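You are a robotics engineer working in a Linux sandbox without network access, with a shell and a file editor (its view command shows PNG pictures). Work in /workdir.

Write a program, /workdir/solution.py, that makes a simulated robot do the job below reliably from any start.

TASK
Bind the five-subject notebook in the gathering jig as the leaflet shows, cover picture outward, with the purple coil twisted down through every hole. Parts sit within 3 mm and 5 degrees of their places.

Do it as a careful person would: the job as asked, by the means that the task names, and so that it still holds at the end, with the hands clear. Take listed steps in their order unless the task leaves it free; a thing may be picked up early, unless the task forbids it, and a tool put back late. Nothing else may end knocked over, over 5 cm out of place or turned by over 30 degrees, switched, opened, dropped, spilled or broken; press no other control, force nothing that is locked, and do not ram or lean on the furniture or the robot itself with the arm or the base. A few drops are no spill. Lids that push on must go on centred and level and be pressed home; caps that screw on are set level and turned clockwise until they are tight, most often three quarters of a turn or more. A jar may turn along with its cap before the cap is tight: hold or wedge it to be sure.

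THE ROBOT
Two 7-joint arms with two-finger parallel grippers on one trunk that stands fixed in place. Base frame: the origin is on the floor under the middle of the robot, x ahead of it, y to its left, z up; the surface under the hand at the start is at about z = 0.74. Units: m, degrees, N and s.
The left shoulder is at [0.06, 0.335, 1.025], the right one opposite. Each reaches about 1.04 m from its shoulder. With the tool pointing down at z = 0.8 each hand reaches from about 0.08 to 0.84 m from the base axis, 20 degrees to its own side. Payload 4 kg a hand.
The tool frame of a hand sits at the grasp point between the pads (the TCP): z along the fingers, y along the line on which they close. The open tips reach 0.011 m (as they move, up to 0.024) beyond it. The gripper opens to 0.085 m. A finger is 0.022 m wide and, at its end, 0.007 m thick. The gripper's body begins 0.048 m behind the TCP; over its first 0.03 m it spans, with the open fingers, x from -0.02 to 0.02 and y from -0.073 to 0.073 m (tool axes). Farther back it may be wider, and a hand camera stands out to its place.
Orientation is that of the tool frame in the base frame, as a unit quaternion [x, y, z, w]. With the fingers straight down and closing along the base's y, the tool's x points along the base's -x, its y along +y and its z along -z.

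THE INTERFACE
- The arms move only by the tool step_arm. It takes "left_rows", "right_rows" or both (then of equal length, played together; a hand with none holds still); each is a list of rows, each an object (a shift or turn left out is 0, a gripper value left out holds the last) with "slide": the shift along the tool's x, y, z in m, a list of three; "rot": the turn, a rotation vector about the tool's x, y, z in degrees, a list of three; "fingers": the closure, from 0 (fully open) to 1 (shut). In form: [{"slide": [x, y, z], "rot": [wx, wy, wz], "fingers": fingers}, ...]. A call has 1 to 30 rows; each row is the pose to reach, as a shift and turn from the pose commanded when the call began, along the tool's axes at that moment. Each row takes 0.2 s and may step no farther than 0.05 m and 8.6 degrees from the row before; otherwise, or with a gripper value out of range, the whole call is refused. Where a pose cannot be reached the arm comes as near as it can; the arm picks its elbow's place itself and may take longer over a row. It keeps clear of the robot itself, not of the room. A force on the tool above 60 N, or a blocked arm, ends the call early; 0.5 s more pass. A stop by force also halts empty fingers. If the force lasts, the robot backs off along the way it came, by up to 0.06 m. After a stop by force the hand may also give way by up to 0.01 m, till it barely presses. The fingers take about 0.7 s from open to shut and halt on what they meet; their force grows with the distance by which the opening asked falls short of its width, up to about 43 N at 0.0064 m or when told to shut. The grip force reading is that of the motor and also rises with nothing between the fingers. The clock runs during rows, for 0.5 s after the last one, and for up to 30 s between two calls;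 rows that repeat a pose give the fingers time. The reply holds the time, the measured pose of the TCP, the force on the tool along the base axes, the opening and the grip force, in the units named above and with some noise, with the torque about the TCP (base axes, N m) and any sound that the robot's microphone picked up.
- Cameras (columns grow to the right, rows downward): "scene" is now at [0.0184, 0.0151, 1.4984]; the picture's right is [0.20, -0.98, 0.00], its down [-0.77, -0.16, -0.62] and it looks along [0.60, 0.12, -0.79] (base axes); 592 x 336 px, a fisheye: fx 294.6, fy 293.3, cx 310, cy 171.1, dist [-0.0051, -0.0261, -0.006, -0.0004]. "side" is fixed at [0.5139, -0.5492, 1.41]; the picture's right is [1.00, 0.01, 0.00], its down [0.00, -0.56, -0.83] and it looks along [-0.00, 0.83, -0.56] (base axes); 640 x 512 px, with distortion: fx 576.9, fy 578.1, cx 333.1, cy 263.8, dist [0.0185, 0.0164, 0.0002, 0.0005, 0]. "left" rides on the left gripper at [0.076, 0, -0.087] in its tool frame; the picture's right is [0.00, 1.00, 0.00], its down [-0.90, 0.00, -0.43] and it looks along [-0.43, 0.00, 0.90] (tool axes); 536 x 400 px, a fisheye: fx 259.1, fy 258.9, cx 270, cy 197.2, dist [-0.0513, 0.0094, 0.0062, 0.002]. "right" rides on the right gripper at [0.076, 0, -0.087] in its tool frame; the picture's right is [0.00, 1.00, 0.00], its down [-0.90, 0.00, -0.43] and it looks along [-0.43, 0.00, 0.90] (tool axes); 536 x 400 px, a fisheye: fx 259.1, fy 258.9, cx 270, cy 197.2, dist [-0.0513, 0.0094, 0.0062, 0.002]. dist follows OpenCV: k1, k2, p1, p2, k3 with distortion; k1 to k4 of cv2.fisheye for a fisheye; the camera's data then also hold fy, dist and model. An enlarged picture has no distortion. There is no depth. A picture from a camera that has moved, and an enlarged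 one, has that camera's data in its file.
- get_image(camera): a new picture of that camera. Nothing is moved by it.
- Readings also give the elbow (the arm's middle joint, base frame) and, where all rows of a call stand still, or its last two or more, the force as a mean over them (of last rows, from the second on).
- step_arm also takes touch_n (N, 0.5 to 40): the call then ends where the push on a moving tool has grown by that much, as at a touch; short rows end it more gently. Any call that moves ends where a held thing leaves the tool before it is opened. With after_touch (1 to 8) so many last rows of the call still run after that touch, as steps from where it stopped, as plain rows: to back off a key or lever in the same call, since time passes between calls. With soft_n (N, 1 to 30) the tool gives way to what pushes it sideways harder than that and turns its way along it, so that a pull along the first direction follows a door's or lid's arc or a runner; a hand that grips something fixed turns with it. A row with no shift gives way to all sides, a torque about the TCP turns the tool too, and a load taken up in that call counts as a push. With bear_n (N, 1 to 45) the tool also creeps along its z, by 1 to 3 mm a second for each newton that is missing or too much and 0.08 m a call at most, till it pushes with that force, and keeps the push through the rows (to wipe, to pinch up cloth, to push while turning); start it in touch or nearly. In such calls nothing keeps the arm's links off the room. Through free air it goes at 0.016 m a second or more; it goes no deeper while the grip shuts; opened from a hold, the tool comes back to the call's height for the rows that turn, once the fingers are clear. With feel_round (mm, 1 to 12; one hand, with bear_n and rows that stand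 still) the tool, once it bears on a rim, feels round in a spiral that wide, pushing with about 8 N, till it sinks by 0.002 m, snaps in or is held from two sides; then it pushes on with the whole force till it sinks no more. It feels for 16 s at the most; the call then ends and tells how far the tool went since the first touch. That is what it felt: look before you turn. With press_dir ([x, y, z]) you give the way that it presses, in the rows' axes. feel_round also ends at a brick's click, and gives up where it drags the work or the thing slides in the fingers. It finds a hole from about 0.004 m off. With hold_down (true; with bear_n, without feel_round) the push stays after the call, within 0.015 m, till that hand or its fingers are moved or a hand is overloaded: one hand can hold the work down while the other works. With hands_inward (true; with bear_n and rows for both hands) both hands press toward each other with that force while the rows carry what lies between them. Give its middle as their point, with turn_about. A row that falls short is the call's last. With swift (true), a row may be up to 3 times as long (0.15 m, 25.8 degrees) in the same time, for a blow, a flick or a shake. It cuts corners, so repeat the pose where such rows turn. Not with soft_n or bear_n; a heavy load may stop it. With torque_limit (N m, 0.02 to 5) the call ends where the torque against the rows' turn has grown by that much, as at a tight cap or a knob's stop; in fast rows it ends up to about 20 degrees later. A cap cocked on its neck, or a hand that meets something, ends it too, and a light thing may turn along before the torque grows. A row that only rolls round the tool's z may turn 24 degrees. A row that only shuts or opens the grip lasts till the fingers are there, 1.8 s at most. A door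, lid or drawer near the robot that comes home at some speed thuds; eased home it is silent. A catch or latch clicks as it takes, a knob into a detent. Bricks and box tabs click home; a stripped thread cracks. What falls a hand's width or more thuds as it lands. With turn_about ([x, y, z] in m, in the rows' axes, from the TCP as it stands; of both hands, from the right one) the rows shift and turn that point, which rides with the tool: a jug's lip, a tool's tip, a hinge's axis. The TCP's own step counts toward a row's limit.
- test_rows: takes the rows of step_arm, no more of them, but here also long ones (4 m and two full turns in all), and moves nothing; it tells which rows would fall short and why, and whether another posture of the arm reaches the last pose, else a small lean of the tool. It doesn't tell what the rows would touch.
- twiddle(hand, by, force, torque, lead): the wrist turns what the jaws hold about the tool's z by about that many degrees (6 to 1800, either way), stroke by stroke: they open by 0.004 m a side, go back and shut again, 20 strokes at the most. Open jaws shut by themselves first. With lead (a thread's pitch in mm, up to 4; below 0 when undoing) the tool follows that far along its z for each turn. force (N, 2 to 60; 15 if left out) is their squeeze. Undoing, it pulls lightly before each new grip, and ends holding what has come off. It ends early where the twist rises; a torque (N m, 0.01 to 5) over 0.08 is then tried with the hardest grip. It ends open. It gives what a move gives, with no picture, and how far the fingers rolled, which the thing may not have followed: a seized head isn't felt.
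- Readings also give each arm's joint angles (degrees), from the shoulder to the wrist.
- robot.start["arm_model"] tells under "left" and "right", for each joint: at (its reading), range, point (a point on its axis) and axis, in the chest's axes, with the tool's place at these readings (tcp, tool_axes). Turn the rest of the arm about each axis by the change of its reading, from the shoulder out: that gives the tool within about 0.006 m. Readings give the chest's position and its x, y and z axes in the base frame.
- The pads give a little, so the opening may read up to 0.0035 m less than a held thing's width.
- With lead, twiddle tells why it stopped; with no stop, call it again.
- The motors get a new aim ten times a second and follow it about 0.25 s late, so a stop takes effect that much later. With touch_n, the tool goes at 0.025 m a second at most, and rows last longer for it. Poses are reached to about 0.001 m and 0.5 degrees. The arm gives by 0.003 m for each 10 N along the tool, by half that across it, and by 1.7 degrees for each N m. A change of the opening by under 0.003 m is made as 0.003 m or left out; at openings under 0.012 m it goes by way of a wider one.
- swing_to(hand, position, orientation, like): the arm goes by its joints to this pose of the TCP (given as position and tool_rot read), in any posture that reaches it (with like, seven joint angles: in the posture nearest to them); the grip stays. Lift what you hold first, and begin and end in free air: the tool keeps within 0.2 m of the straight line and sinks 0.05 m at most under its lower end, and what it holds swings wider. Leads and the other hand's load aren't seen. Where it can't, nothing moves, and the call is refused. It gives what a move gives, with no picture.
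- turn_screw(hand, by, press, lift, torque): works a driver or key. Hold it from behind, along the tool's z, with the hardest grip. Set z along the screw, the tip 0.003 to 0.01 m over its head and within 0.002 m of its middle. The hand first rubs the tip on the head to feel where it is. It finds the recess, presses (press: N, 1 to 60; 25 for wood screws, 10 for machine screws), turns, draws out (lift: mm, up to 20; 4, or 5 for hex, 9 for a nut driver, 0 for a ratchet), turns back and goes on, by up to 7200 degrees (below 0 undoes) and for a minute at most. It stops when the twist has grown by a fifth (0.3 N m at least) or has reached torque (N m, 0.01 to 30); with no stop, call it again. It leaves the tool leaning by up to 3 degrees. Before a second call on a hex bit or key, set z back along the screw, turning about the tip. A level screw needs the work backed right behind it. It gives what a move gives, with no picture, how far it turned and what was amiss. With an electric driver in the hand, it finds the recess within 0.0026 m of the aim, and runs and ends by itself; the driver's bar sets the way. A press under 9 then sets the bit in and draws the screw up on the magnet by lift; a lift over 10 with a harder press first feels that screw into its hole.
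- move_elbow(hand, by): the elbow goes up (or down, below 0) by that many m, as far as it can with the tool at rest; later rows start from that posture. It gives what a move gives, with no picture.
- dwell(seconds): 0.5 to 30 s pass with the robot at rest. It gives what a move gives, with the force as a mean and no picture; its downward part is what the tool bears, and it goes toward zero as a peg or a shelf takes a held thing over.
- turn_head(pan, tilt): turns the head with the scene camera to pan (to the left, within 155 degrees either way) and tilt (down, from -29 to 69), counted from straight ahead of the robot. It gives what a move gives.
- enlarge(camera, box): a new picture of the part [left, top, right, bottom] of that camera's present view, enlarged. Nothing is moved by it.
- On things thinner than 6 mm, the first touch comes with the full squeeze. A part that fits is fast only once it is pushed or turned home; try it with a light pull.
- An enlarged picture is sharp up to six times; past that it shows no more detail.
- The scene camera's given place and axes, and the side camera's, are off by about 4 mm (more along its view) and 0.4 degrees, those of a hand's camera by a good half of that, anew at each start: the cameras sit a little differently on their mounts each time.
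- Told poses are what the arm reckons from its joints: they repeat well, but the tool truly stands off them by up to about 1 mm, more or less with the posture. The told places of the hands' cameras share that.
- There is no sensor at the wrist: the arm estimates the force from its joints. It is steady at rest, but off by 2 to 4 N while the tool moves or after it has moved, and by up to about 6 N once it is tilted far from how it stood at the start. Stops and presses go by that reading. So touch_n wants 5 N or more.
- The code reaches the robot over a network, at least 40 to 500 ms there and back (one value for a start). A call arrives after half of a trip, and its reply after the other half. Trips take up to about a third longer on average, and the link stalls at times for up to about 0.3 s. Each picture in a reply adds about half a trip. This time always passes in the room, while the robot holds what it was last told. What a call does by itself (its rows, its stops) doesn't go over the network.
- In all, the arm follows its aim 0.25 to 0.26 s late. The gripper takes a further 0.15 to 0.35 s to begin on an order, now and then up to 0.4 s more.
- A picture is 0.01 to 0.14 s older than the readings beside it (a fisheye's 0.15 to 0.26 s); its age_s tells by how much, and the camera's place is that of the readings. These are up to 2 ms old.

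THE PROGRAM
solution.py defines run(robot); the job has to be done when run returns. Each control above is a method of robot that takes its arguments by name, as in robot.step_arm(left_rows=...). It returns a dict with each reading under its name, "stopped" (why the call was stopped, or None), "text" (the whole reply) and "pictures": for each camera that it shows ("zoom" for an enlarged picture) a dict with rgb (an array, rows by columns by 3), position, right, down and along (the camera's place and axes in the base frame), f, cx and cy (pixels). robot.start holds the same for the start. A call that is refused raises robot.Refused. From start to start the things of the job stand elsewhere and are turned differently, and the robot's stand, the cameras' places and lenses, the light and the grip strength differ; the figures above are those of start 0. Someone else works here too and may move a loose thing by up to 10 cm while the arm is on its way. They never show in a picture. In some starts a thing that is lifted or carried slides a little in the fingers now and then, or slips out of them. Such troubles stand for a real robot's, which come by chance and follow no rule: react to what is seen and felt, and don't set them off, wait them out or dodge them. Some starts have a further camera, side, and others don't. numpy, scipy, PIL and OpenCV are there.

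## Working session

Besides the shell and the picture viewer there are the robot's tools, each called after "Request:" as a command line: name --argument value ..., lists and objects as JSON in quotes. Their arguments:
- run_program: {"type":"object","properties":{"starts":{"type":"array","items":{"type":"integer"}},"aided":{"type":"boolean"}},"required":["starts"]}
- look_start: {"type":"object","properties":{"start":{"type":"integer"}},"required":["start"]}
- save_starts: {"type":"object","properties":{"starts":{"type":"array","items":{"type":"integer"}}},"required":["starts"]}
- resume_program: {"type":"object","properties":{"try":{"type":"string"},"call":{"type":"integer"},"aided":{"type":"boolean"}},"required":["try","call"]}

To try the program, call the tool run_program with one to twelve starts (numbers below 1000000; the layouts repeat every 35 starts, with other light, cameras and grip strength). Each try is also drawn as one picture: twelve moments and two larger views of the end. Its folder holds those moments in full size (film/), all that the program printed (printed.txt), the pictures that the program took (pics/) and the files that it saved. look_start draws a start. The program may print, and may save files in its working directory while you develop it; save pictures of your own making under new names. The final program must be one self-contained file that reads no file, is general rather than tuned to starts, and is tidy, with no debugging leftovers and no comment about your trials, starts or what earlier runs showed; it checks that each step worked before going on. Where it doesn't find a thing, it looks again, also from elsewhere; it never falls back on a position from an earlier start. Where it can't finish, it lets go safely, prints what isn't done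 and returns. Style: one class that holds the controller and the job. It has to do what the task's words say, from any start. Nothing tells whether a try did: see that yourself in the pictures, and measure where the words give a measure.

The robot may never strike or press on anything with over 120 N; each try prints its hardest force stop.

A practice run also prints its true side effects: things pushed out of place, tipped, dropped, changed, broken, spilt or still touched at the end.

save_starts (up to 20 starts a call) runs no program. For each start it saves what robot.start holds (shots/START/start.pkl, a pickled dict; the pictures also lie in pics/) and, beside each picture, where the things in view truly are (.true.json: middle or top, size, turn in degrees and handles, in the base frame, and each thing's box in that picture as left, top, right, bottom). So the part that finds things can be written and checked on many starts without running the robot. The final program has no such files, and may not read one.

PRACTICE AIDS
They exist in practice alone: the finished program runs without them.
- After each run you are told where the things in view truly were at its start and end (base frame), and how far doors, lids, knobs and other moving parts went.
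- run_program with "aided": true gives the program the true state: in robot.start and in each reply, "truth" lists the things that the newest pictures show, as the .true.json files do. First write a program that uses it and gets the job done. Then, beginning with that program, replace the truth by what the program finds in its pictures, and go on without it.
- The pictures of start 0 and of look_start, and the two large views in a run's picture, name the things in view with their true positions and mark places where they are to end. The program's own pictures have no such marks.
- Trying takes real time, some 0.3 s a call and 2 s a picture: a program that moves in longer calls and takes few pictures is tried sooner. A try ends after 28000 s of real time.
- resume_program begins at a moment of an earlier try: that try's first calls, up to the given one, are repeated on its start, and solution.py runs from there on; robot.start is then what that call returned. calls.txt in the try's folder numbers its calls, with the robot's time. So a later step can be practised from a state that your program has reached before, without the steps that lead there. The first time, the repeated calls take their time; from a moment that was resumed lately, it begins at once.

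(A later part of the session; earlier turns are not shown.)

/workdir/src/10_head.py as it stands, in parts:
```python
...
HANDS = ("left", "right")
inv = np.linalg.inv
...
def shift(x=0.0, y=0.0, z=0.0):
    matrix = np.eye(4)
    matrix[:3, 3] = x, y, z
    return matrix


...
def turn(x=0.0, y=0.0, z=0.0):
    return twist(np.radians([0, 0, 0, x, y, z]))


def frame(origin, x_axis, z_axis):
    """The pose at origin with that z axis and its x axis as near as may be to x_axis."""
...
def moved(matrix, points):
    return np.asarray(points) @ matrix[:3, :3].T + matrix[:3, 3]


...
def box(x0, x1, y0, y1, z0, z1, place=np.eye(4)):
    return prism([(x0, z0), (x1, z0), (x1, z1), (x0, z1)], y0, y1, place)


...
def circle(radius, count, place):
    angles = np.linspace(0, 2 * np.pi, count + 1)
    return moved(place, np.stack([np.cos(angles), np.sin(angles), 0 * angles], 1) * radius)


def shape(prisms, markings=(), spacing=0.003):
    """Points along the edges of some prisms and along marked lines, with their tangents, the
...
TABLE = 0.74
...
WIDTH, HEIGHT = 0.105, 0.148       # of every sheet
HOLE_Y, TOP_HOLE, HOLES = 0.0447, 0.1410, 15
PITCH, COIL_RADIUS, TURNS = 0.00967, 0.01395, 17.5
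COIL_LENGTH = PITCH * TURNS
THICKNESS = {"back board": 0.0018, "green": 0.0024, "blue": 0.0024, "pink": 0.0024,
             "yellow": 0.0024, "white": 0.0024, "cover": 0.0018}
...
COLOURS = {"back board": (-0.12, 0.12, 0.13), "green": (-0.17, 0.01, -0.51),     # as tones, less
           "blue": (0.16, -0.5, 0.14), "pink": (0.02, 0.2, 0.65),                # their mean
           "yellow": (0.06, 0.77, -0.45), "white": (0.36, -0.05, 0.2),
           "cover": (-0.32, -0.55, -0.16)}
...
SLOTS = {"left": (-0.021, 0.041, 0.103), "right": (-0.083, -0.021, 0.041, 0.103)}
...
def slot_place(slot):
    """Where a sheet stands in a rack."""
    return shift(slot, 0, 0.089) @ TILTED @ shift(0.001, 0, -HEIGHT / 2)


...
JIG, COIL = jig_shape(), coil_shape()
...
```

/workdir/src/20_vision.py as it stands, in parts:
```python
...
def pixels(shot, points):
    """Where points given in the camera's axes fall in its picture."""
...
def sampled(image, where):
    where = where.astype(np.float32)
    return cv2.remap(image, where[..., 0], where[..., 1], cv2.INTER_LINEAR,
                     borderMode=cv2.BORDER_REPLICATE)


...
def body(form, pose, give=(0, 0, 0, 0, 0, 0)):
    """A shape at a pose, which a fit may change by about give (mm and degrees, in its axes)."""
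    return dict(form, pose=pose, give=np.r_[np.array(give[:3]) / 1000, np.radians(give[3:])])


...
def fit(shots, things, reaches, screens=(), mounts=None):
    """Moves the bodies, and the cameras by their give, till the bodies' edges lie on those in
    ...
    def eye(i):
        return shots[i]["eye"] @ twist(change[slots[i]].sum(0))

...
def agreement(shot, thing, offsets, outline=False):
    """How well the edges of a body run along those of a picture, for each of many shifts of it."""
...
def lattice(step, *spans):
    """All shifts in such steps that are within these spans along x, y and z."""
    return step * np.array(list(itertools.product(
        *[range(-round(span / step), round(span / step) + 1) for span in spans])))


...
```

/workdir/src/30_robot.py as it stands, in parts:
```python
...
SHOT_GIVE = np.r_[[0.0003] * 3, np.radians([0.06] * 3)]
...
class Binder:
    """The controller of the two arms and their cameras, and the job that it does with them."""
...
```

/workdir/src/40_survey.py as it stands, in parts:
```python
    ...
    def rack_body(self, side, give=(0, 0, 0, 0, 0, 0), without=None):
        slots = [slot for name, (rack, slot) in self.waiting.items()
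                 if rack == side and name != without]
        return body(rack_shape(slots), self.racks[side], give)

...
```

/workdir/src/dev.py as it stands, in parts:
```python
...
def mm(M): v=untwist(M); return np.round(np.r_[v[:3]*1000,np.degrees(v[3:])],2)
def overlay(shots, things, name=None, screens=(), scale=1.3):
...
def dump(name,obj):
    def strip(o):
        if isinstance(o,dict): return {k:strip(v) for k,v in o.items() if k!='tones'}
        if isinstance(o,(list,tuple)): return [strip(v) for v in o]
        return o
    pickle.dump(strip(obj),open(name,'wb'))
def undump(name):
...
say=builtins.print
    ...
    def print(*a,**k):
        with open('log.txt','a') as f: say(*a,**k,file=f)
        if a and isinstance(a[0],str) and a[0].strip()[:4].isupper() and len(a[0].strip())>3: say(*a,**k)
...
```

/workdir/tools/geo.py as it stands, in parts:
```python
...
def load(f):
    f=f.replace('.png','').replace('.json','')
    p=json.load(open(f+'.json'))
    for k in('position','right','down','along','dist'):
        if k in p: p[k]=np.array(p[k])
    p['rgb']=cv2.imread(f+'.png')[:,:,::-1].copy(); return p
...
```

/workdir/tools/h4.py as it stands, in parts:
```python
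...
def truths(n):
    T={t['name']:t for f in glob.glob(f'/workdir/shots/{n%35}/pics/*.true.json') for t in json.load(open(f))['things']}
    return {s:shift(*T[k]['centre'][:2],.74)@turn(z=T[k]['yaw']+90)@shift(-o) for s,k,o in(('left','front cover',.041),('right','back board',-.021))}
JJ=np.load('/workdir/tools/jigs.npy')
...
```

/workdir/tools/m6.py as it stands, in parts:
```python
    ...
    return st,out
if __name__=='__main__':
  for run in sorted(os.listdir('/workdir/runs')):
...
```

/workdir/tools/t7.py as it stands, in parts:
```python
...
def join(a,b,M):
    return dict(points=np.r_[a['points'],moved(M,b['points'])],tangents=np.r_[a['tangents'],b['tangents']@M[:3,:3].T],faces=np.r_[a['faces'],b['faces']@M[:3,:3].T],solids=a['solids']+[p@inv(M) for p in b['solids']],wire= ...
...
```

View /workdir/v/a.png

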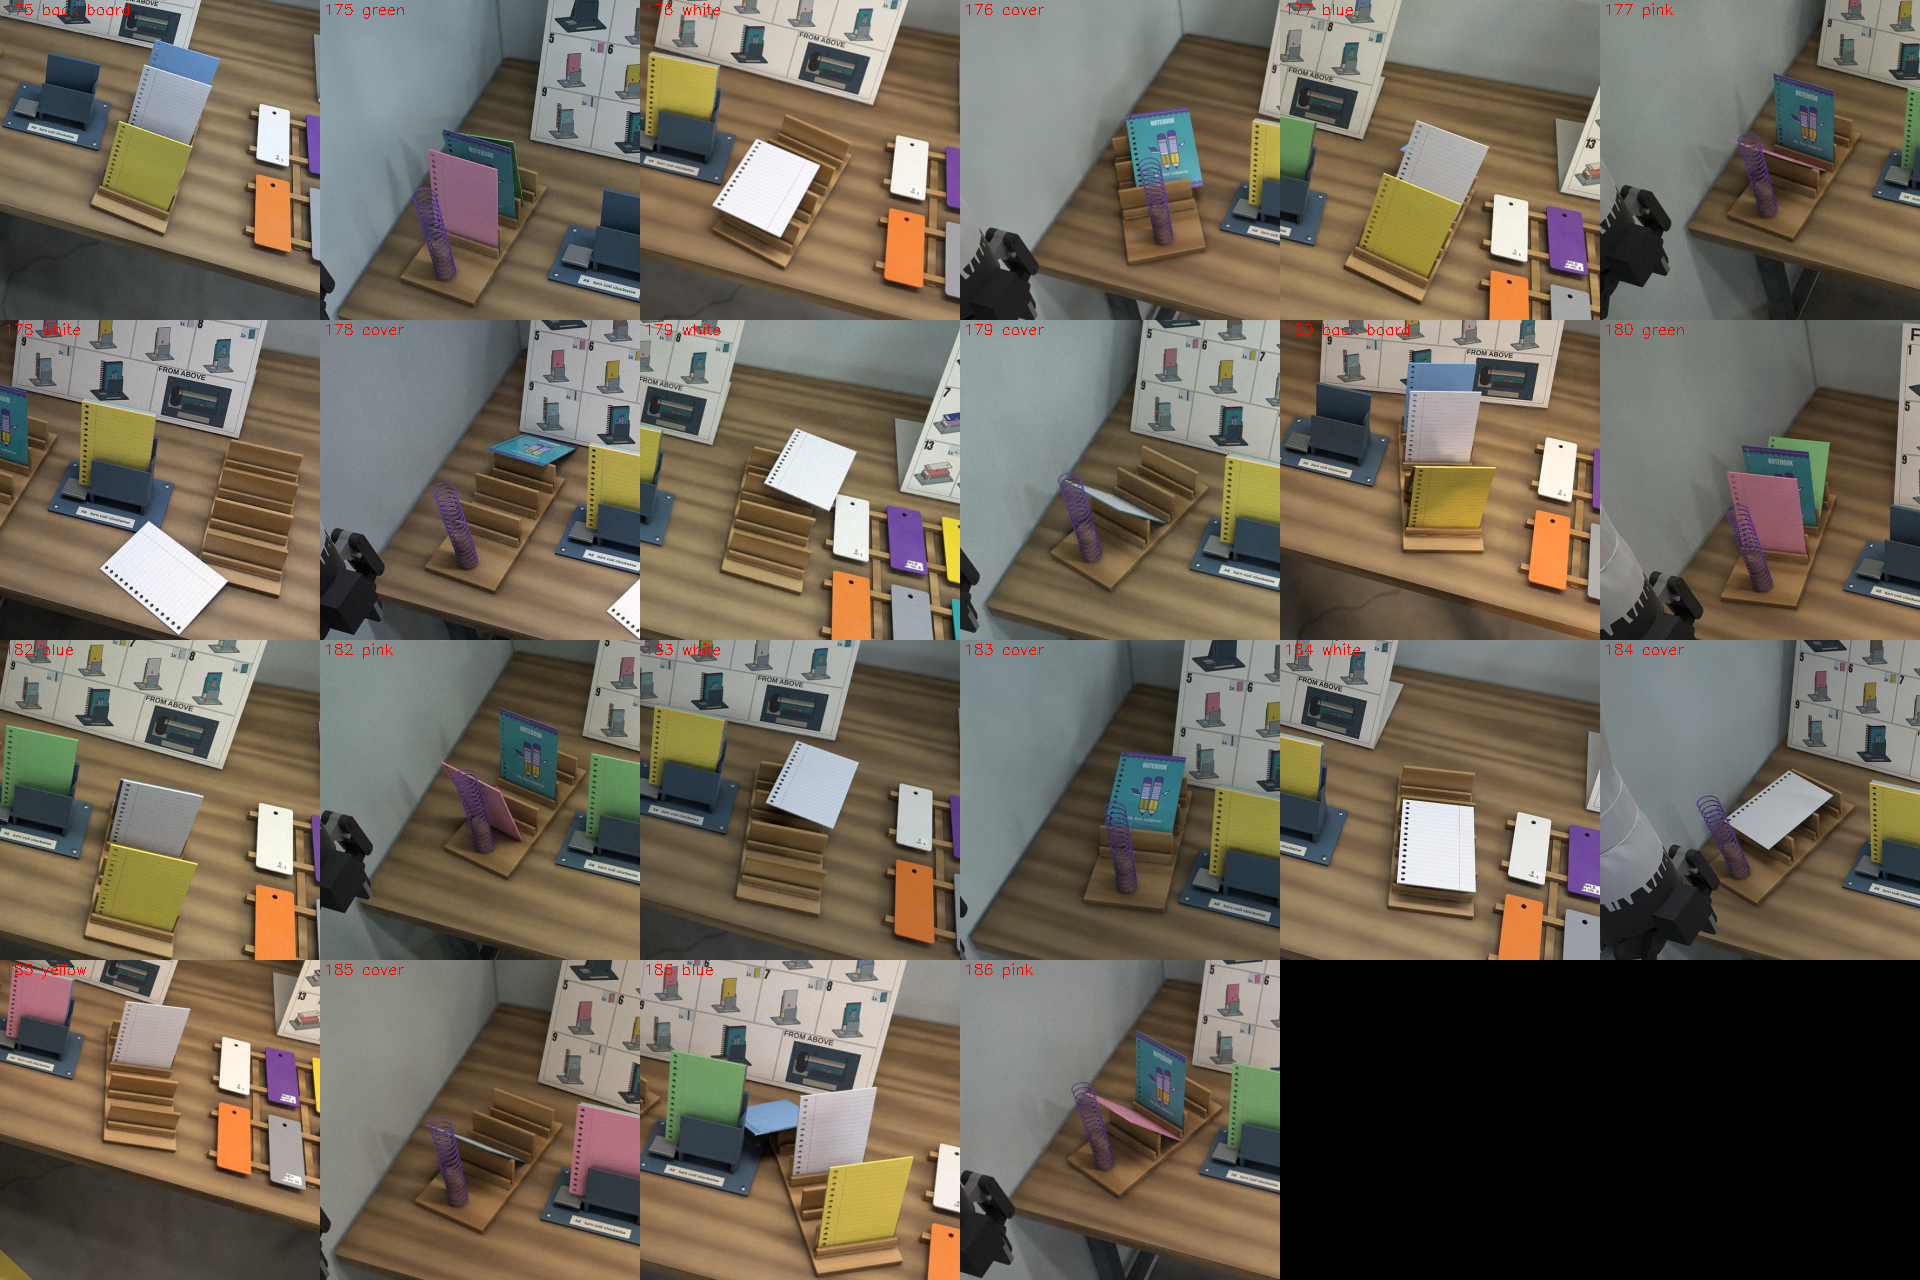

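```bash
cd /workdir && cat tools/lib.py; python3 - <<'E'
import glob,pickle,cv2,numpy as np
ims=[]
for f in ['040_start175/fall0','040_start183/fall6','040_start178/fall5']:
    d=pickle.load(open('runs/'+f+'.pkl','rb'))
    ims.append(np.concatenate([s['rgb'][40:360,68:468,::-1] for s in d['shots'][:4]],1))
cv2.imwrite('v/a.png',np.concatenate(ims,0))
print([t for t in d['truth'] if t['name']=='punched section'][-1])
E
```

```text
import sys,pickle,glob,time,os
exec(''.join(open('/workdir/src/'+f).read() for f in sorted(os.listdir('/workdir/src')) if f[0].isdigit())+open('/workdir/src/dev.py').read())
class Fake:
    class Refused(Exception): pass
def fake(n):
    r=Fake(); r.start=pickle.load(open(f'/workdir/shots/{n}/start.pkl','rb')); return Binder(r)
{'name': 'punched section', 'centre': [0.489, 0.082, 0.749], 'size': [0.105, 0.148, 0.002], 'yaw': -27.0, 'tilt': 172, 'foot_top_z': [0.74, 0.757]}
```

View /workdir/v/a.png

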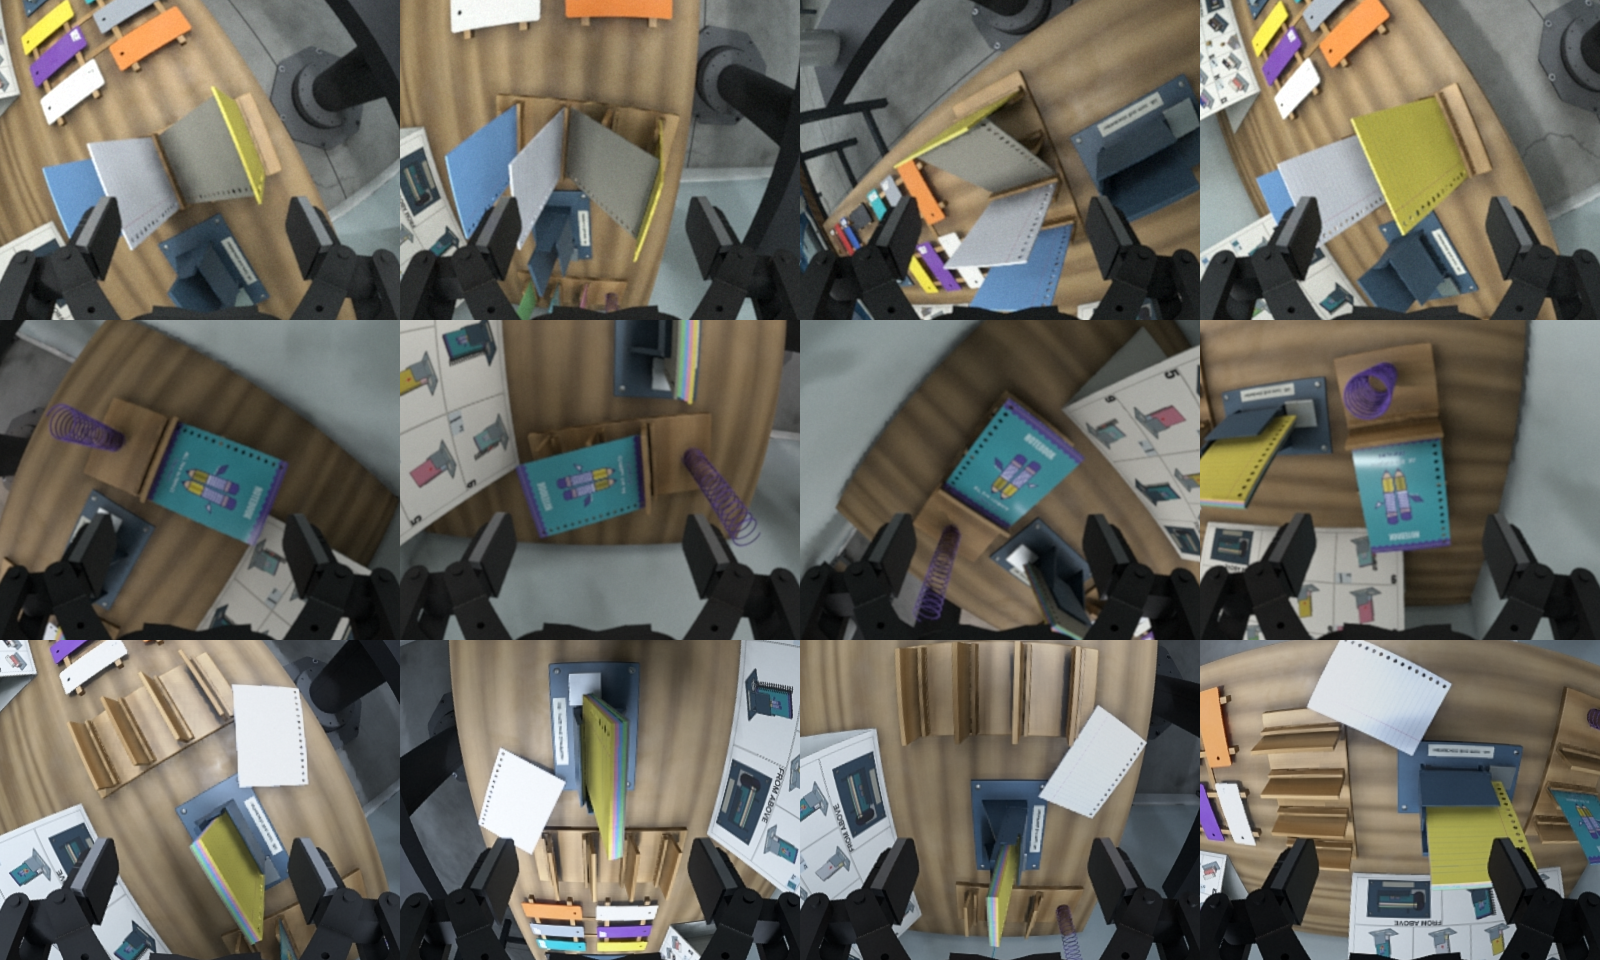

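```bash
cd /workdir && cat > tools/f1.py <<'E'
exec(open('/workdir/tools/lib.py').read())
d=undump('runs/040_start178/fall5.pkl'); st=undump('runs/040_start178/lost5.pkl'); R=st['racks']['right']
def walls(t,h,w,lx,lh):
    return shape([box(-.125,.125,-.06,.06,0,.012)]+[box(0,t,-w,w,-.002,h,slot_place(s)) for s in SLOTS['right']]+[box(lx-t,lx,-w,w,-.004,lh,slot_place(s)) for s in SLOTS['right']])
best=[]
for t,h,w in itertools.product((.004,.006),(.04,.043,.046,.049),(.052,.056,.06)):
    b=body(walls(t,h,w,-.008,.014),R,(2,2,1,0,0,1)); sh=[dict(s) for s in d['shots']]; fit(sh,[b],(3,2,1.2)); best.append((round(b['support'],3),t,h,w))
best.sort(reverse=True); say(best[:6]); _,t,h,w=best[0]
b=body(walls(t,h,w,-.008,.014),R,(2,2,1,0,0,1)); sh=[dict(s) for s in d['shots']]; fit(sh,[b],(3,2,1.2)); say(mm(inv(R)@b['pose']))
ims=[]
for i in (0,2,3,4):
    M=overlay([sh[i]],[b],scale=3 if i<4 else 2); c=(pixels(sh[i],moved(inv(sh[i]['eye'])@R,(0,0,.03)))*(3 if i<4 else 2)).astype(int); M=np.pad(M,((300,300),(300,300),(0,0))); ims.append(M[c[1]+50:c[1]+550,c[0]+50:c[0]+550])
cv2.imwrite('v/a.png',np.concatenate([np.concatenate(ims[:2],1),np.concatenate(ims[2:],1)],0))
E
python3 tools/f1.py
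```

```text
[(np.float64(0.592), 0.006, 0.043, 0.056), (np.float64(0.549), 0.004, 0.046, 0.056), (np.float64(0.546), 0.004, 0.043, 0.056), (np.float64(0.541), 0.004, 0.04, 0.056), (np.float64(0.517), 0.004, 0.049, 0.056), (np.float64(0.514), 0.006, 0.04, 0.056)]
[ 0.47 -1.19  0.05  0.    0.   -0.21]
```

View /workdir/v/a.png

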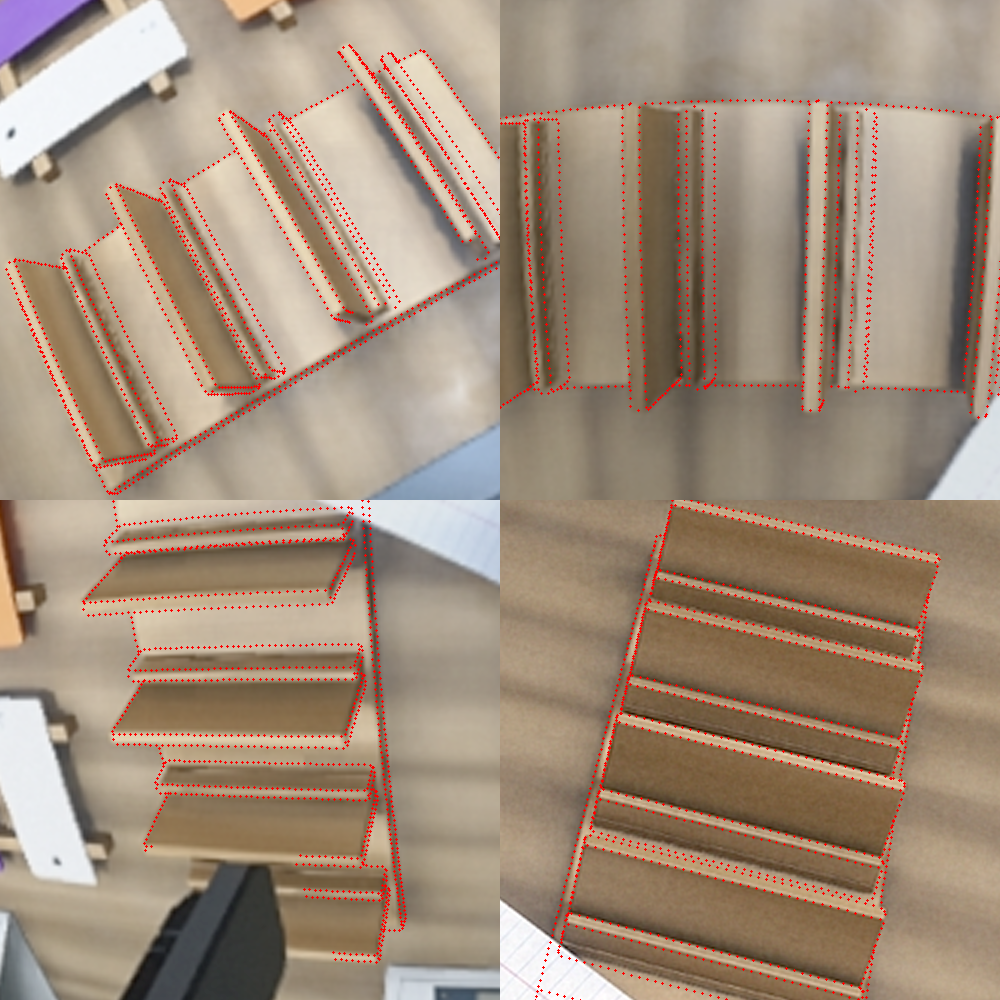

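```bash
cd /workdir && cat > tools/f2.py <<'E'
exec(open('/workdir/tools/lib.py').read())
KEY={'back board':'back board','cover':'front cover'}
def cases():
    for f in sorted(glob.glob('runs/040_*/fall*.pkl')):
        d=undump(f); b=Binder.__new__(Binder); b.__dict__.update(undump(f.replace('fall','lost'))); b.reading=b.last
        c=[t for t in d['truth'] if t['size'][1]==.148 and t['name']==KEY.get(d['name'],'punched section') and not(t['tilt'] in(79,80,78) and abs(t['centre'][2]-.829)<.002) and t['centre'][2]<.84]
        c.sort(key=lambda t:np.linalg.norm(np.array(t['centre'][:2])-d['lost'][:2,3]))
        yield f[14:17],b,d,(c[0] if c else None)
if __name__=='__main__' and len(sys.argv)>1 and sys.argv[1]=='tones':
  for n,b,d,t in cases():
    if not t: say(n,d['name'],None); continue
    out=[]
    for s in d['shots']:
        g=np.array(list(itertools.product(np.linspace(.42,.75,30),np.linspace(-.12,.45,30),[TABLE])))
        P=lambda p:sampled(s['tones'],pixels(s,moved(inv(s['eye']),np.atleast_2d(p)[None])))[0]
        px=pixels(s,moved(inv(s['eye']),g)); ok=((px>40)&(px<np.array(s['rgb'].shape[1::-1])-40)).all(1)
        w=np.median(P(g[ok]),0); out.append((P(t['centre'])[0]-w).round(1))
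    say(n,d['name'][:5],t['tilt'],w.round(2),b.colours[d['name']].round(2),'|',*out)
E
python3 tools/f2.py tones | sed 's/  */ /g'
```

```text
175 back 129 [ 4.87 0.3 -0.08] [ 4.69 0.04 -0.07] | [ 0.3 0. -0. ] [ 0.2 -0.3 0. ] [ 0.3 -0.2 0. ] [ 0.1 0.6 -0.6] [ 0. 0.4 -0.6]
175 green 97 [ 4.67 0.29 -0.08] [ 4.74 -0.08 -0.69] | [-0. -0.3 -0.5] [-0.2 -0.3 -0.5] [-0.4 -0.5 -0. ] [-0.2 -0.3 -0.6] [ 0.3 -0.2 0.6]
176 white 180 [ 4.85 0.44 -0.06] [ 5.29 -0.02 0.03] | [ 0.8 -0.1 0. ] [ 0.7 -0.4 0. ] [ 0.7 -0.4 0.1] [ 0.7 -0.4 0. ] [ 0.7 -0.5 0.1]
176 cover 20 [ 4.75 0.45 -0.08] [ 4.77 -0.52 -0.4 ] | [ 0.5 -0.2 0.2] [ 0.5 -0.6 0.3] [ 0.5 -0.5 0.2] [ 0.5 -0.4 0.3] [ 0.5 -0.6 0.3]
177 blue 30 [ 4.86 0.5 -0.15] [ 5.05 -0.45 -0.07] | [ 0.5 -0.9 0. ] [ 0.7 -0.9 0. ] [ 0.4 -0.4 0.1] [ 0.4 -0.9 0. ] [ 0.4 -0.5 0.1]
177 pink 128 [ 4.54 0.44 -0.11] [4.81 0.22 0.44] | [ 0.2 -0.1 0.5] [ 0.1 -0.2 0.5] [ 0.3 -0. 0.6] [ 0. -0. 0.5] [ 0.5 -0.2 0.5]
178 white 172 [ 4.8 0.36 -0.05] [ 5.33 -0.09 0.07] | [ 0.6 -0.2 0.1] [ 0.5 -0.3 0.1] [ 0.7 -0.3 0.1] [ 0.7 -0.3 0.1] [ 0.7 -0.4 0.1]
178 cover 29 [ 4.71 0.37 -0.06] [ 4.58 -0.65 -0.44] | [ 0.3 -0.5 0.2] [ 0.3 -0.6 0.2] [ 0.3 -0.4 0.2] [ 0.2 -0.5 0.2] [ 0.5 -0.6 0.2]
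179 white 0 [ 4.83 0.39 -0.14] [ 5.37 -0.07 0. ] | [ 0.9 -0.4 0. ] [ 0.8 -0.3 0.1] [ 0.9 -0.3 0.1] [ 1. -0.3 0.1] [ 0.7 -0.4 0.1]
179 cover 129 [ 4.65 0.39 -0.14] [ 4.58 -0.62 -0.49] | [ 0.5 -0.3 0. ] [ 0.4 -0.4 0.1] [ 0.6 -0.2 0. ] [ 0.5 -0.4 0.1] [ 0.6 -0.4 0.1]
180 back 112 [ 4.87 0.48 -0.08] [ 4.75 0.19 -0.03] | [ 0. -0. -0.] [ 0.1 -0.1 0. ] [-0. -0.3 0. ] [-0.1 0.4 -0.5] [-0.1 0.4 -0.5]
180 green 38 [ 4.62 0.48 -0.08] [ 4.71 0.08 -0.66] | [-0. -0.3 -0.6] [ 0.4 -0.3 -0.6] [-0.3 -0.9 -0.4] [-0. -0.3 -0.6] [ 0.3 -0.2 0.6]
182 blue 112 [ 4.85 0.41 -0.14] [ 5. -0.49 -0.08] | [ 0.4 -0.8 0. ] [ 0.2 -0.9 0. ] [ 0.1 -0.8 0.1] [ 0.3 -0.7 0.1] [ 0.2 -0.4 0.1]
182 pink 101 [ 4.56 0.41 -0.14] [4.82 0.24 0.43] | [ 0.1 -0.2 0.5] [ 0.2 -0.2 0.5] [ 0.1 -0.2 0.5] [-0.2 -0.3 0.7] [-0.2 -0.5 0.8]
183 white 0 [ 4.63 0.34 -0.1 ] [ 5.18 -0.09 0.01] | [ 0.9 -0.3 0.1] [ 0.8 -0.4 0.1] [ 0.8 -0.4 0.1] [ 0.7 -0.4 0.1] [ 0.8 -0.5 0.1]
183 cover 17 [ 4.46 0.34 -0.11] [ 4.54 -0.63 -0.46] | [ 0.5 -0.6 0.2] [ 0.4 -0.6 0.3] [ 0.7 -0.3 0.2] [ 0.5 -0.6 0.3] [ 0.6 -0.6 0.3]
184 white 180 [ 4.82 0.39 -0.09] [ 5.24 -0.07 0.03] | [ 0.8 -0.4 0. ] [ 0.7 -0.3 0. ] [ 0.7 -0.5 0.1] [ 0.8 -0.4 0.1] [ 0.7 -0.4 0.1]
184 cover 180 [ 4.64 0.41 -0.09] [ 4.46 -0.59 -0.42] | [ 0.6 -0.4 0.1] [ 0.5 -0.4 0.1] [ 0.5 -0.4 0.1] [ 0.7 -0.4 0.1] [ 0.6 -0.5 0.1]
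185 yello 180 [ 4.88 0.49 -0.07] [ 4.9 0.88 -0.64] | [ 0.3 0. -0. ] [-0.1 0. 0. ] [-0. 0. 0.] [ 0.2 0.5 -0.5] [-0.1 0.3 -0.5]
185 cover 129 [ 4.59 0.51 -0.07] [ 4.53 -0.47 -0.42] | [ 0.5 -0.4 0.1] [ 0.4 -0.4 0.1] [ 0.6 -0.1 0.1] [ 0.4 -0.4 0. ] [ 0.5 -0.6 -0. ]
186 blue 31 [ 4.89 0.48 -0.07] [ 5.09 -0.43 -0.01] | [ 0.3 -0.8 0. ] [ 0.4 -0.8 0. ] [ 0.3 -0.8 0. ] [ 0.4 -0.8 0. ] [ 0.3 -0.9 0.1]
186 pink 128 [ 4.66 0.47 -0.06] [4.88 0.23 0.5 ] | [0.2 0.1 0.5] [ 0.2 -0.2 0.5] [0.3 0.1 0.5] [0.6 0.1 0.5] [ 0.4 -0.2 0.5]
```

```bash
cd /workdir && cat > /tmp/hunt.py <<'E'
WOOD = (-0.2, 0.37, 0.1)
def likeness(shot, colours):
    """Two pictures: how much each pixel looks like one of these colours, and like the table."""
    table = pixels(shot, moved(inv(shot["eye"]), lattice(0.01, 0.15, 0.28, 0) + (0.58, 0.17, TABLE)))
    table = table[((table > 40) & (table < np.array(shot["rgb"].shape[1::-1]) - 40)).all(1)]
    tone = shot["tones"] - np.median(sampled(shot["tones"], table[None])[0], axis=0) + WOOD
    near = [np.exp(-(((tone - colour) / (0.6, 0.22, 0.22)) ** 2).sum(2)) for colour in [WOOD] + colours]
    sheet = np.max(near[1:], axis=0)
    return cv2.GaussianBlur(np.float32(np.dstack([sheet > np.maximum(near[0], 0.15), near[0] > np.maximum(sheet, 0.15)])), (0, 0), 3)

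def hunt(shots, colours, middle, seed=0):
    grid = lattice(1 / 7, 0, 4 / 7, 4 / 7)
    inside = np.abs(grid).max(1) < 0.5
    maps, chance = [likeness(shot, colours) for shot in shots], np.random.default_rng(seed)
    centres = middle + chance.uniform(-1, 1, (6000, 3)) * (0.2, 0.15, 0.05)
    spins = Rotation.from_euler("xyz", chance.normal(size=(6000, 3)) * (0.15, 3, 0.4)).as_matrix()
    for spread in 0.8 ** np.arange(12):
        points, scores = centres[:, None] + (grid * (0, WIDTH, HEIGHT)) @ spins.transpose(0, 2, 1), 0
        for shot, alike in zip(shots, maps):
            sheet, wood = np.moveaxis(sampled(alike, pixels(shot, moved(inv(shot["eye"]), points))), 2, 0)
            sight = centres - shot["eye"][:3, 3]
            facing = np.abs((sight * spins[:, :, 0]).sum(1)) / np.linalg.norm(sight, axis=1)
            scores = scores + facing * np.where(inside, sheet - 0.2 - 0.8 * wood, -sheet).mean(1)
        scores = scores - 1e3*(points[:, inside, 2].min(1) < TABLE - 0.005)
        order=np.argsort(-scores); best = np.repeat(order[:60], 25)
        steps = chance.normal(size=(len(best), 6)) * spread * (np.arange(len(best)) % 25 > 0)[:, None]
        centres = centres[best] + 0.015 * steps[:, :3]
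        spins = Rotation.from_rotvec(0.2 * steps[:, 3:]).as_matrix() @ spins[best]
    return scores.max(), frame(centres[0], spins[0, :, 0], spins[0, :, 2]) @ shift(z=-HEIGHT / 2)
E
cat > tools/f3.py <<'E'
exec(open('/workdir/tools/f2.py').read()); exec(open('/tmp/hunt.py').read())
ims=[]
for n,b,d,t in cases():
    name=d['name']; t0=time.time()
    middle=np.r_[moved(d['lost'],(0,0,HEIGHT/2))[:2],TABLE+.05]
    cols=[COLOURS[name]]+[COLOURS['white']]*(name=='cover')
    screens=[b.rack_body(s,without=name) for s in HANDS]+[body(JIG,b.jig)]
    out=[];res=[]
    for seed in range(3):
        sc,pose=hunt(d['shots'],cols,middle,seed)
        sh=body(shape([box(-THICKNESS[name],0,-WIDTH/2,WIDTH/2,0,HEIGHT)]),pose,(6,6,6,5,5,5)); fit([dict(s) for s in d['shots']],[sh],(8,6,4,3,2,1.2),screens)
        out.append('%.2f e%.0f>%.0f s%.2f'%(sc,*[1000*np.linalg.norm(moved(p,(-.001,0,HEIGHT/2))-t['centre']) for p in (pose,sh['pose'])],sh['support'])); res.append(sh)
    say(n,name[:5],t['tilt'],' | '.join(out),'%.1fs'%(time.time()-t0))
E
python3 tools/f3.py
```

```text
175 back  129 0.92 e84>82 s0.56 | 0.92 e84>82 s0.56 | 0.92 e84>82 s0.57 1.6s
175 green 97 0.27 e11>2 s0.52 | 0.27 e11>2 s0.51 | 0.27 e10>1 s0.51 1.5s
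176 white 180 1.33 e3>3 s0.78 | 1.33 e2>3 s0.79 | 1.33 e3>3 s0.78 1.6s
176 cover 20 0.62 e8>7 s0.46 | 0.62 e7>7 s0.49 | 0.62 e6>7 s0.47 1.8s
177 blue 30 1.08 e1>2 s0.87 | 1.08 e2>2 s0.86 | 1.08 e2>2 s0.86 1.9s
177 pink 128 0.87 e4>1 s0.77 | 0.87 e3>1 s0.77 | 0.87 e4>1 s0.77 2.0s
178 white 172 1.88 e3>2 s0.92 | 1.88 e1>2 s0.92 | 1.88 e2>2 s0.93 2.0s
178 cover 29 0.46 e230>223 s0.06 | 0.48 e304>302 s0.08 | 0.46 e231>226 s0.07 1.7s
179 white 0 1.79 e2>1 s0.77 | 1.79 e2>1 s0.77 | 1.79 e3>1 s0.77 3.2s
179 cover 129 0.46 e169>168 s0.08 | 0.49 e183>179 s0.12 | 0.49 e176>177 s0.11 2.5s
180 back  112 0.87 e103>101 s0.57 | 0.87 e103>101 s0.59 | 0.87 e104>102 s0.58 2.6s
180 green 38 0.92 e8>2 s0.79 | 0.92 e9>2 s0.79 | 0.92 e10>2 s0.79 1.8s
182 blue 112 0.34 e4>4 s0.58 | 0.34 e5>4 s0.60 | 0.34 e5>4 s0.60 1.8s
182 pink 101 0.59 e4>1 s0.75 | 0.59 e6>1 s0.74 | 0.59 e7>1 s0.74 1.8s
183 white 0 1.93 e3>2 s0.72 | 1.93 e3>2 s0.71 | 1.93 e2>2 s0.71 3.2s
183 cover 17 0.80 e6>5 s0.49 | 0.80 e7>5 s0.48 | 0.81 e6>5 s0.49 3.0s
184 white 180 1.99 e3>3 s0.66 | 1.99 e3>3 s0.66 | 1.99 e3>3 s0.66 4.2s
184 cover 180 1.98 e1>3 s0.78 | 1.98 e3>3 s0.78 | 1.98 e0>3 s0.78 4.0s
185 yello 180 -0.05 e980>982 s0.30 | -0.08 e880>879 s0.20 | -0.05 e968>968 s0.38 1.9s
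185 cover 129 0.56 e276>273 s0.24 | 0.56 e278>276 s0.23 | 0.56 e275>272 s0.25 2.1s
186 blue 31 1.20 e2>3 s0.77 | 1.20 e2>3 s0.78 | 1.20 e3>3 s0.77 2.4s
186 pink 128 0.59 e2>1 s0.68 | 0.59 e3>1 s0.68 | 0.59 e2>1 s0.68 2.4s
```

```bash
cd /workdir && python3 - <<'E'
s=open('/tmp/hunt.py').read()
a=s.index('    near = ['); b=s.index('def hunt')
s=s[:a]+'''    known = dict(COLOURS, wood=WOOD)
    gaps = np.array([np.linalg.norm((tone - colour) * (0.45, 1, 1), axis=2) for colour in known.values()])
    nearest = np.where(gaps.min(0) < 0.3, np.array(list(known))[gaps.argmin(0)], "")
    return cv2.GaussianBlur(np.float32(np.dstack([np.isin(nearest, colours), nearest == "wood"])), (0, 0), 3)

'''+s[b:].replace('-sheet).mean','-1.5 * sheet).mean')
open('/tmp/hunt.py','w').write(s)
E
sed -i "s/cols=\[COLOURS\[name\]\]+\[COLOURS\['white'\]\]/cols=[name]+['white']/; s/range(3)/range(2)/" tools/f3.py; python3 tools/f3.py
```

```text
175 back  129 0.23 e77>71 s0.78 | 0.23 e80>71 s0.77 1.6s
175 green 97 0.24 e13>2 s0.61 | 0.23 e16>16 s0.39 1.5s
176 white 180 1.45 e2>3 s0.79 | 1.45 e3>3 s0.78 1.4s
176 cover 20 0.44 e5>4 s0.72 | 0.44 e5>4 s0.71 1.4s
177 blue 30 1.06 e1>2 s0.86 | 1.06 e3>2 s0.86 1.4s
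177 pink 128 0.83 e4>1 s0.77 | 0.83 e3>1 s0.77 1.4s
178 white 172 1.82 e4>2 s0.93 | 1.82 e4>2 s0.92 1.4s
178 cover 29 0.47 e1>2 s0.65 | 0.48 e3>2 s0.66 1.3s
179 white 0 1.68 e3>1 s0.77 | 1.68 e3>1 s0.77 1.4s
179 cover 129 0.36 e5>1 s0.86 | 0.36 e4>1 s0.86 1.3s
180 back  112 0.28 e194>192 s0.32 | 0.28 e190>191 s0.30 1.4s
180 green 38 0.89 e6>2 s0.79 | 0.89 e7>2 s0.79 1.5s
182 blue 112 0.31 e3>4 s0.61 | 0.31 e4>4 s0.61 1.6s
182 pink 101 0.55 e6>1 s0.74 | 0.55 e6>1 s0.74 1.7s
183 white 0 1.74 e3>2 s0.71 | 1.75 e1>2 s0.71 1.6s
183 cover 17 0.68 e6>5 s0.49 | 0.68 e5>5 s0.49 1.6s
184 white 180 1.97 e3>3 s0.66 | 1.97 e2>3 s0.66 2.9s
184 cover 180 1.96 e1>3 s0.78 | 1.96 e3>3 s0.78 3.5s
185 yello 180 -0.07 e842>841 s0.11 | -0.06 e848>846 s0.13 2.4s
185 cover 129 0.23 e277>277 s0.19 | 0.23 e278>277 s0.18 1.5s
186 blue 31 1.18 e2>3 s0.77 | 1.18 e1>3 s0.77 1.7s
186 pink 128 0.54 e4>1 s0.68 | 0.54 e3>1 s0.68 1.9s
```

```bash
cd /workdir && python3 - <<'E'
s=open('/tmp/hunt.py').read()
s=s.replace("        scores = scores - 1e3*","        scores = scores - 4 * ((centres - middle) ** 2).sum(1) - 1e3*")
open('/tmp/hunt.py','w').write(s)
E
cat > tools/f4.py <<'E'
exec(open('/workdir/tools/f2.py').read()); exec(open('/tmp/hunt.py').read())
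found={}
for n,b,d,t in cases():
    name=d['name']; th=THICKNESS[name]
    middle=np.r_[moved(d['lost'],(0,0,HEIGHT/2))[:2],TABLE+.05]
    screens=[b.rack_body(s,without=name) for s in HANDS]+[body(JIG,b.jig)]
    sc,pose=hunt(d['shots'],[name]+['white']*(name=='cover'),middle)
    outline=shape([box(-th,0,-WIDTH/2,WIDTH/2,0,HEIGHT)]); sh=body(outline,pose,(6,6,6,5,5,5)); shots=[dict(s,give=SHOT_GIVE*3) for s in d['shots']]
    fit(shots,[sh],(8,6,4,3,2,1.2,.8),screens); e=1000*np.linalg.norm(moved(sh['pose'],(-.001,0,HEIGHT/2))-t['centre'])
    holes=shape([],[circle(0.0025,12,shift(x,HOLE_Y,TOP_HOLE-i*PITCH)@turn(y=90)) for i in range(HOLES) for x in (0,-th)]); holes['solids']=outline['solids']
    C=shift(-th/2,0,HEIGHT/2); poses=[sh['pose']@C@f@inv(C) for f in (np.eye(4),turn(x=180),turn(y=180),turn(z=180))]
    sc2=[sum(agreement(s,body(holes,p),np.zeros((1,3)))[0] for s in shots) for p in poses]
    p=poses[int(np.argmax(sc2))]; tilt=np.degrees(np.arccos(-p[2,0]))
    say(n,name[:5],t['tilt'],round(tilt),'e%.0f s%.2f'%(e,sh['support']),np.sort(sc2)[::-1].round(2),'' if abs(tilt-t['tilt'])<10 else 'WRONG')
    if e<8:
        if abs(tilt-t['tilt'])>10: p=p@C@turn(y=180)@inv(C)
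        found[n,name]=p
pickle.dump(found,open('/tmp/found.pkl','wb'))
E
python3 tools/f4.py
```

```text
175 back  129 81 e73 s0.79 [0.56 0.32 0.32 0.25] WRONG
175 green 97 96 e16 s0.41 [0.72 0.72 0.41 0.39] 
176 white 180 0 e4 s0.92 [2.   1.58 0.09 0.09] WRONG
176 cover 20 20 e6 s0.87 [1.52 1.37 0.17 0.16] 
177 blue 30 150 e4 s0.93 [0.71 0.71 0.31 0.3 ] WRONG
177 pink 128 51 e3 s0.78 [1.56 1.52 1.2  1.19] WRONG
178 white 172 8 e3 s0.97 [1.37 1.28 0.06 0.06] WRONG
178 cover 29 28 e4 s0.81 [1.06 0.99 0.43 0.42] 
179 white 0 0 e3 s0.88 [1.73 1.7  0.08 0.08] 
179 cover 129 51 e2 s0.95 [1.29 1.27 0.91 0.91] WRONG
180 back  112 38 e188 s0.27 [0.08 0.07 0.07 0.06] WRONG
180 green 38 38 e3 s0.90 [0.77 0.61 0.17 0.16] 
182 blue 112 112 e5 s0.70 [1.99 1.99 1.8  1.79] 
182 pink 101 101 e2 s0.81 [0.91 0.86 0.61 0.6 ] 
183 white 0 0 e6 s0.88 [1.42 1.4  0.15 0.14] 
183 cover 17 6 e5 s0.56 [0.31 0.12 0.08 0.07] WRONG
184 white 180 0 e5 s0.93 [1.87 1.46 0.1  0.09] WRONG
184 cover 180 0 e5 s0.98 [1.63 1.43 0.07 0.07] WRONG
185 yello 180 94 e834 s0.18 [-0.19 -0.19 -0.9  -0.9 ] WRONG
185 cover 129 51 e2 s0.90 [1.42 1.19 1.13 1.13] WRONG
186 blue 31 149 e5 s0.82 [0.68 0.55 0.25 0.23] WRONG
186 pink 128 52 e3 s0.79 [1.89 1.85 0.69 0.68] WRONG
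```

```bash
cd /workdir && cat > tools/f5.py <<'E'
exec(open('/workdir/tools/f2.py').read())
found=pickle.load(open('/tmp/found.pkl','rb')); ims=[]
for n,b,d,t in cases():
    if (n,d['name']) not in found or n not in('176','178','179','183','184') or d['name']=='cover' and n!='184': continue
    p=found[n,d['name']]; s=d['shots'][-1]; th=THICKNESS[d['name']]
    sh=body(shape([box(-th,0,-WIDTH/2,WIDTH/2,0,HEIGHT)]),p,(3,3,3,.3,.3,.3)); fit([dict(s)],[sh],(3,2,1.2,.8,.6)); p=sh['pose']
    x=-th if p[2,0]<0 else 0
    Y,Z=np.meshgrid(np.arange(.06,-.06,-.0005),np.arange(.156,-.008,-.0002)); g=np.dstack([0*Y+x,Y,Z])
    im=sampled(s['rgb'],pixels(s,moved(inv(s['eye'])@p,g))); ims.append(im)
    G=im.mean(2); z=Z[:,0]; col=G[:,abs(Y[0]-HOLE_Y)<.0015].mean(1); mid=G[:,abs(Y[0]-.035)<.003].mean(1)
    dm=np.gradient(cv2.GaussianBlur(mid[:,None],(0,0),2)[:,0]); top,bot=z[dm[:80].argmax()],z[-80:][dm[-80:].argmin()]
    k=(z>.01)&(z<.01+13*PITCH); ph=-np.angle((-(col[k]-col[k].mean())*np.exp(-2j*np.pi*(z[k]-TOP_HOLE)/PITCH)).sum())/2/np.pi*PITCH
    say(n,d['name'],t['tilt'],'top %.1f bottom %.1f'%(top*1000,bot*1000),'top hole %.2f'%(1000*(TOP_HOLE+ph)),'margins %.2f %.2f'%(1000*(top-TOP_HOLE-ph),1000*(TOP_HOLE+ph-14*PITCH-bot)))
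cv2.imwrite('v/a.png',np.concatenate(ims,1)[:,:,::-1])
E
python3 tools/f5.py
```

```text
176 white 180 top 148.8 bottom 1.2 top hole 142.54 margins 6.26 5.96
178 white 172 top 148.2 bottom 0.2 top hole 141.85 margins 6.35 6.27
179 white 0 top 147.4 bottom -0.2 top hole 141.23 margins 6.17 6.05
183 white 0 top 147.4 bottom -0.0 top hole 141.36 margins 6.04 5.98
184 white 180 top 150.8 bottom 3.8 top hole 145.13 margins 5.67 5.95
184 cover 180 top 148.2 bottom 0.6 top hole 142.13 margins 6.07 6.15
```

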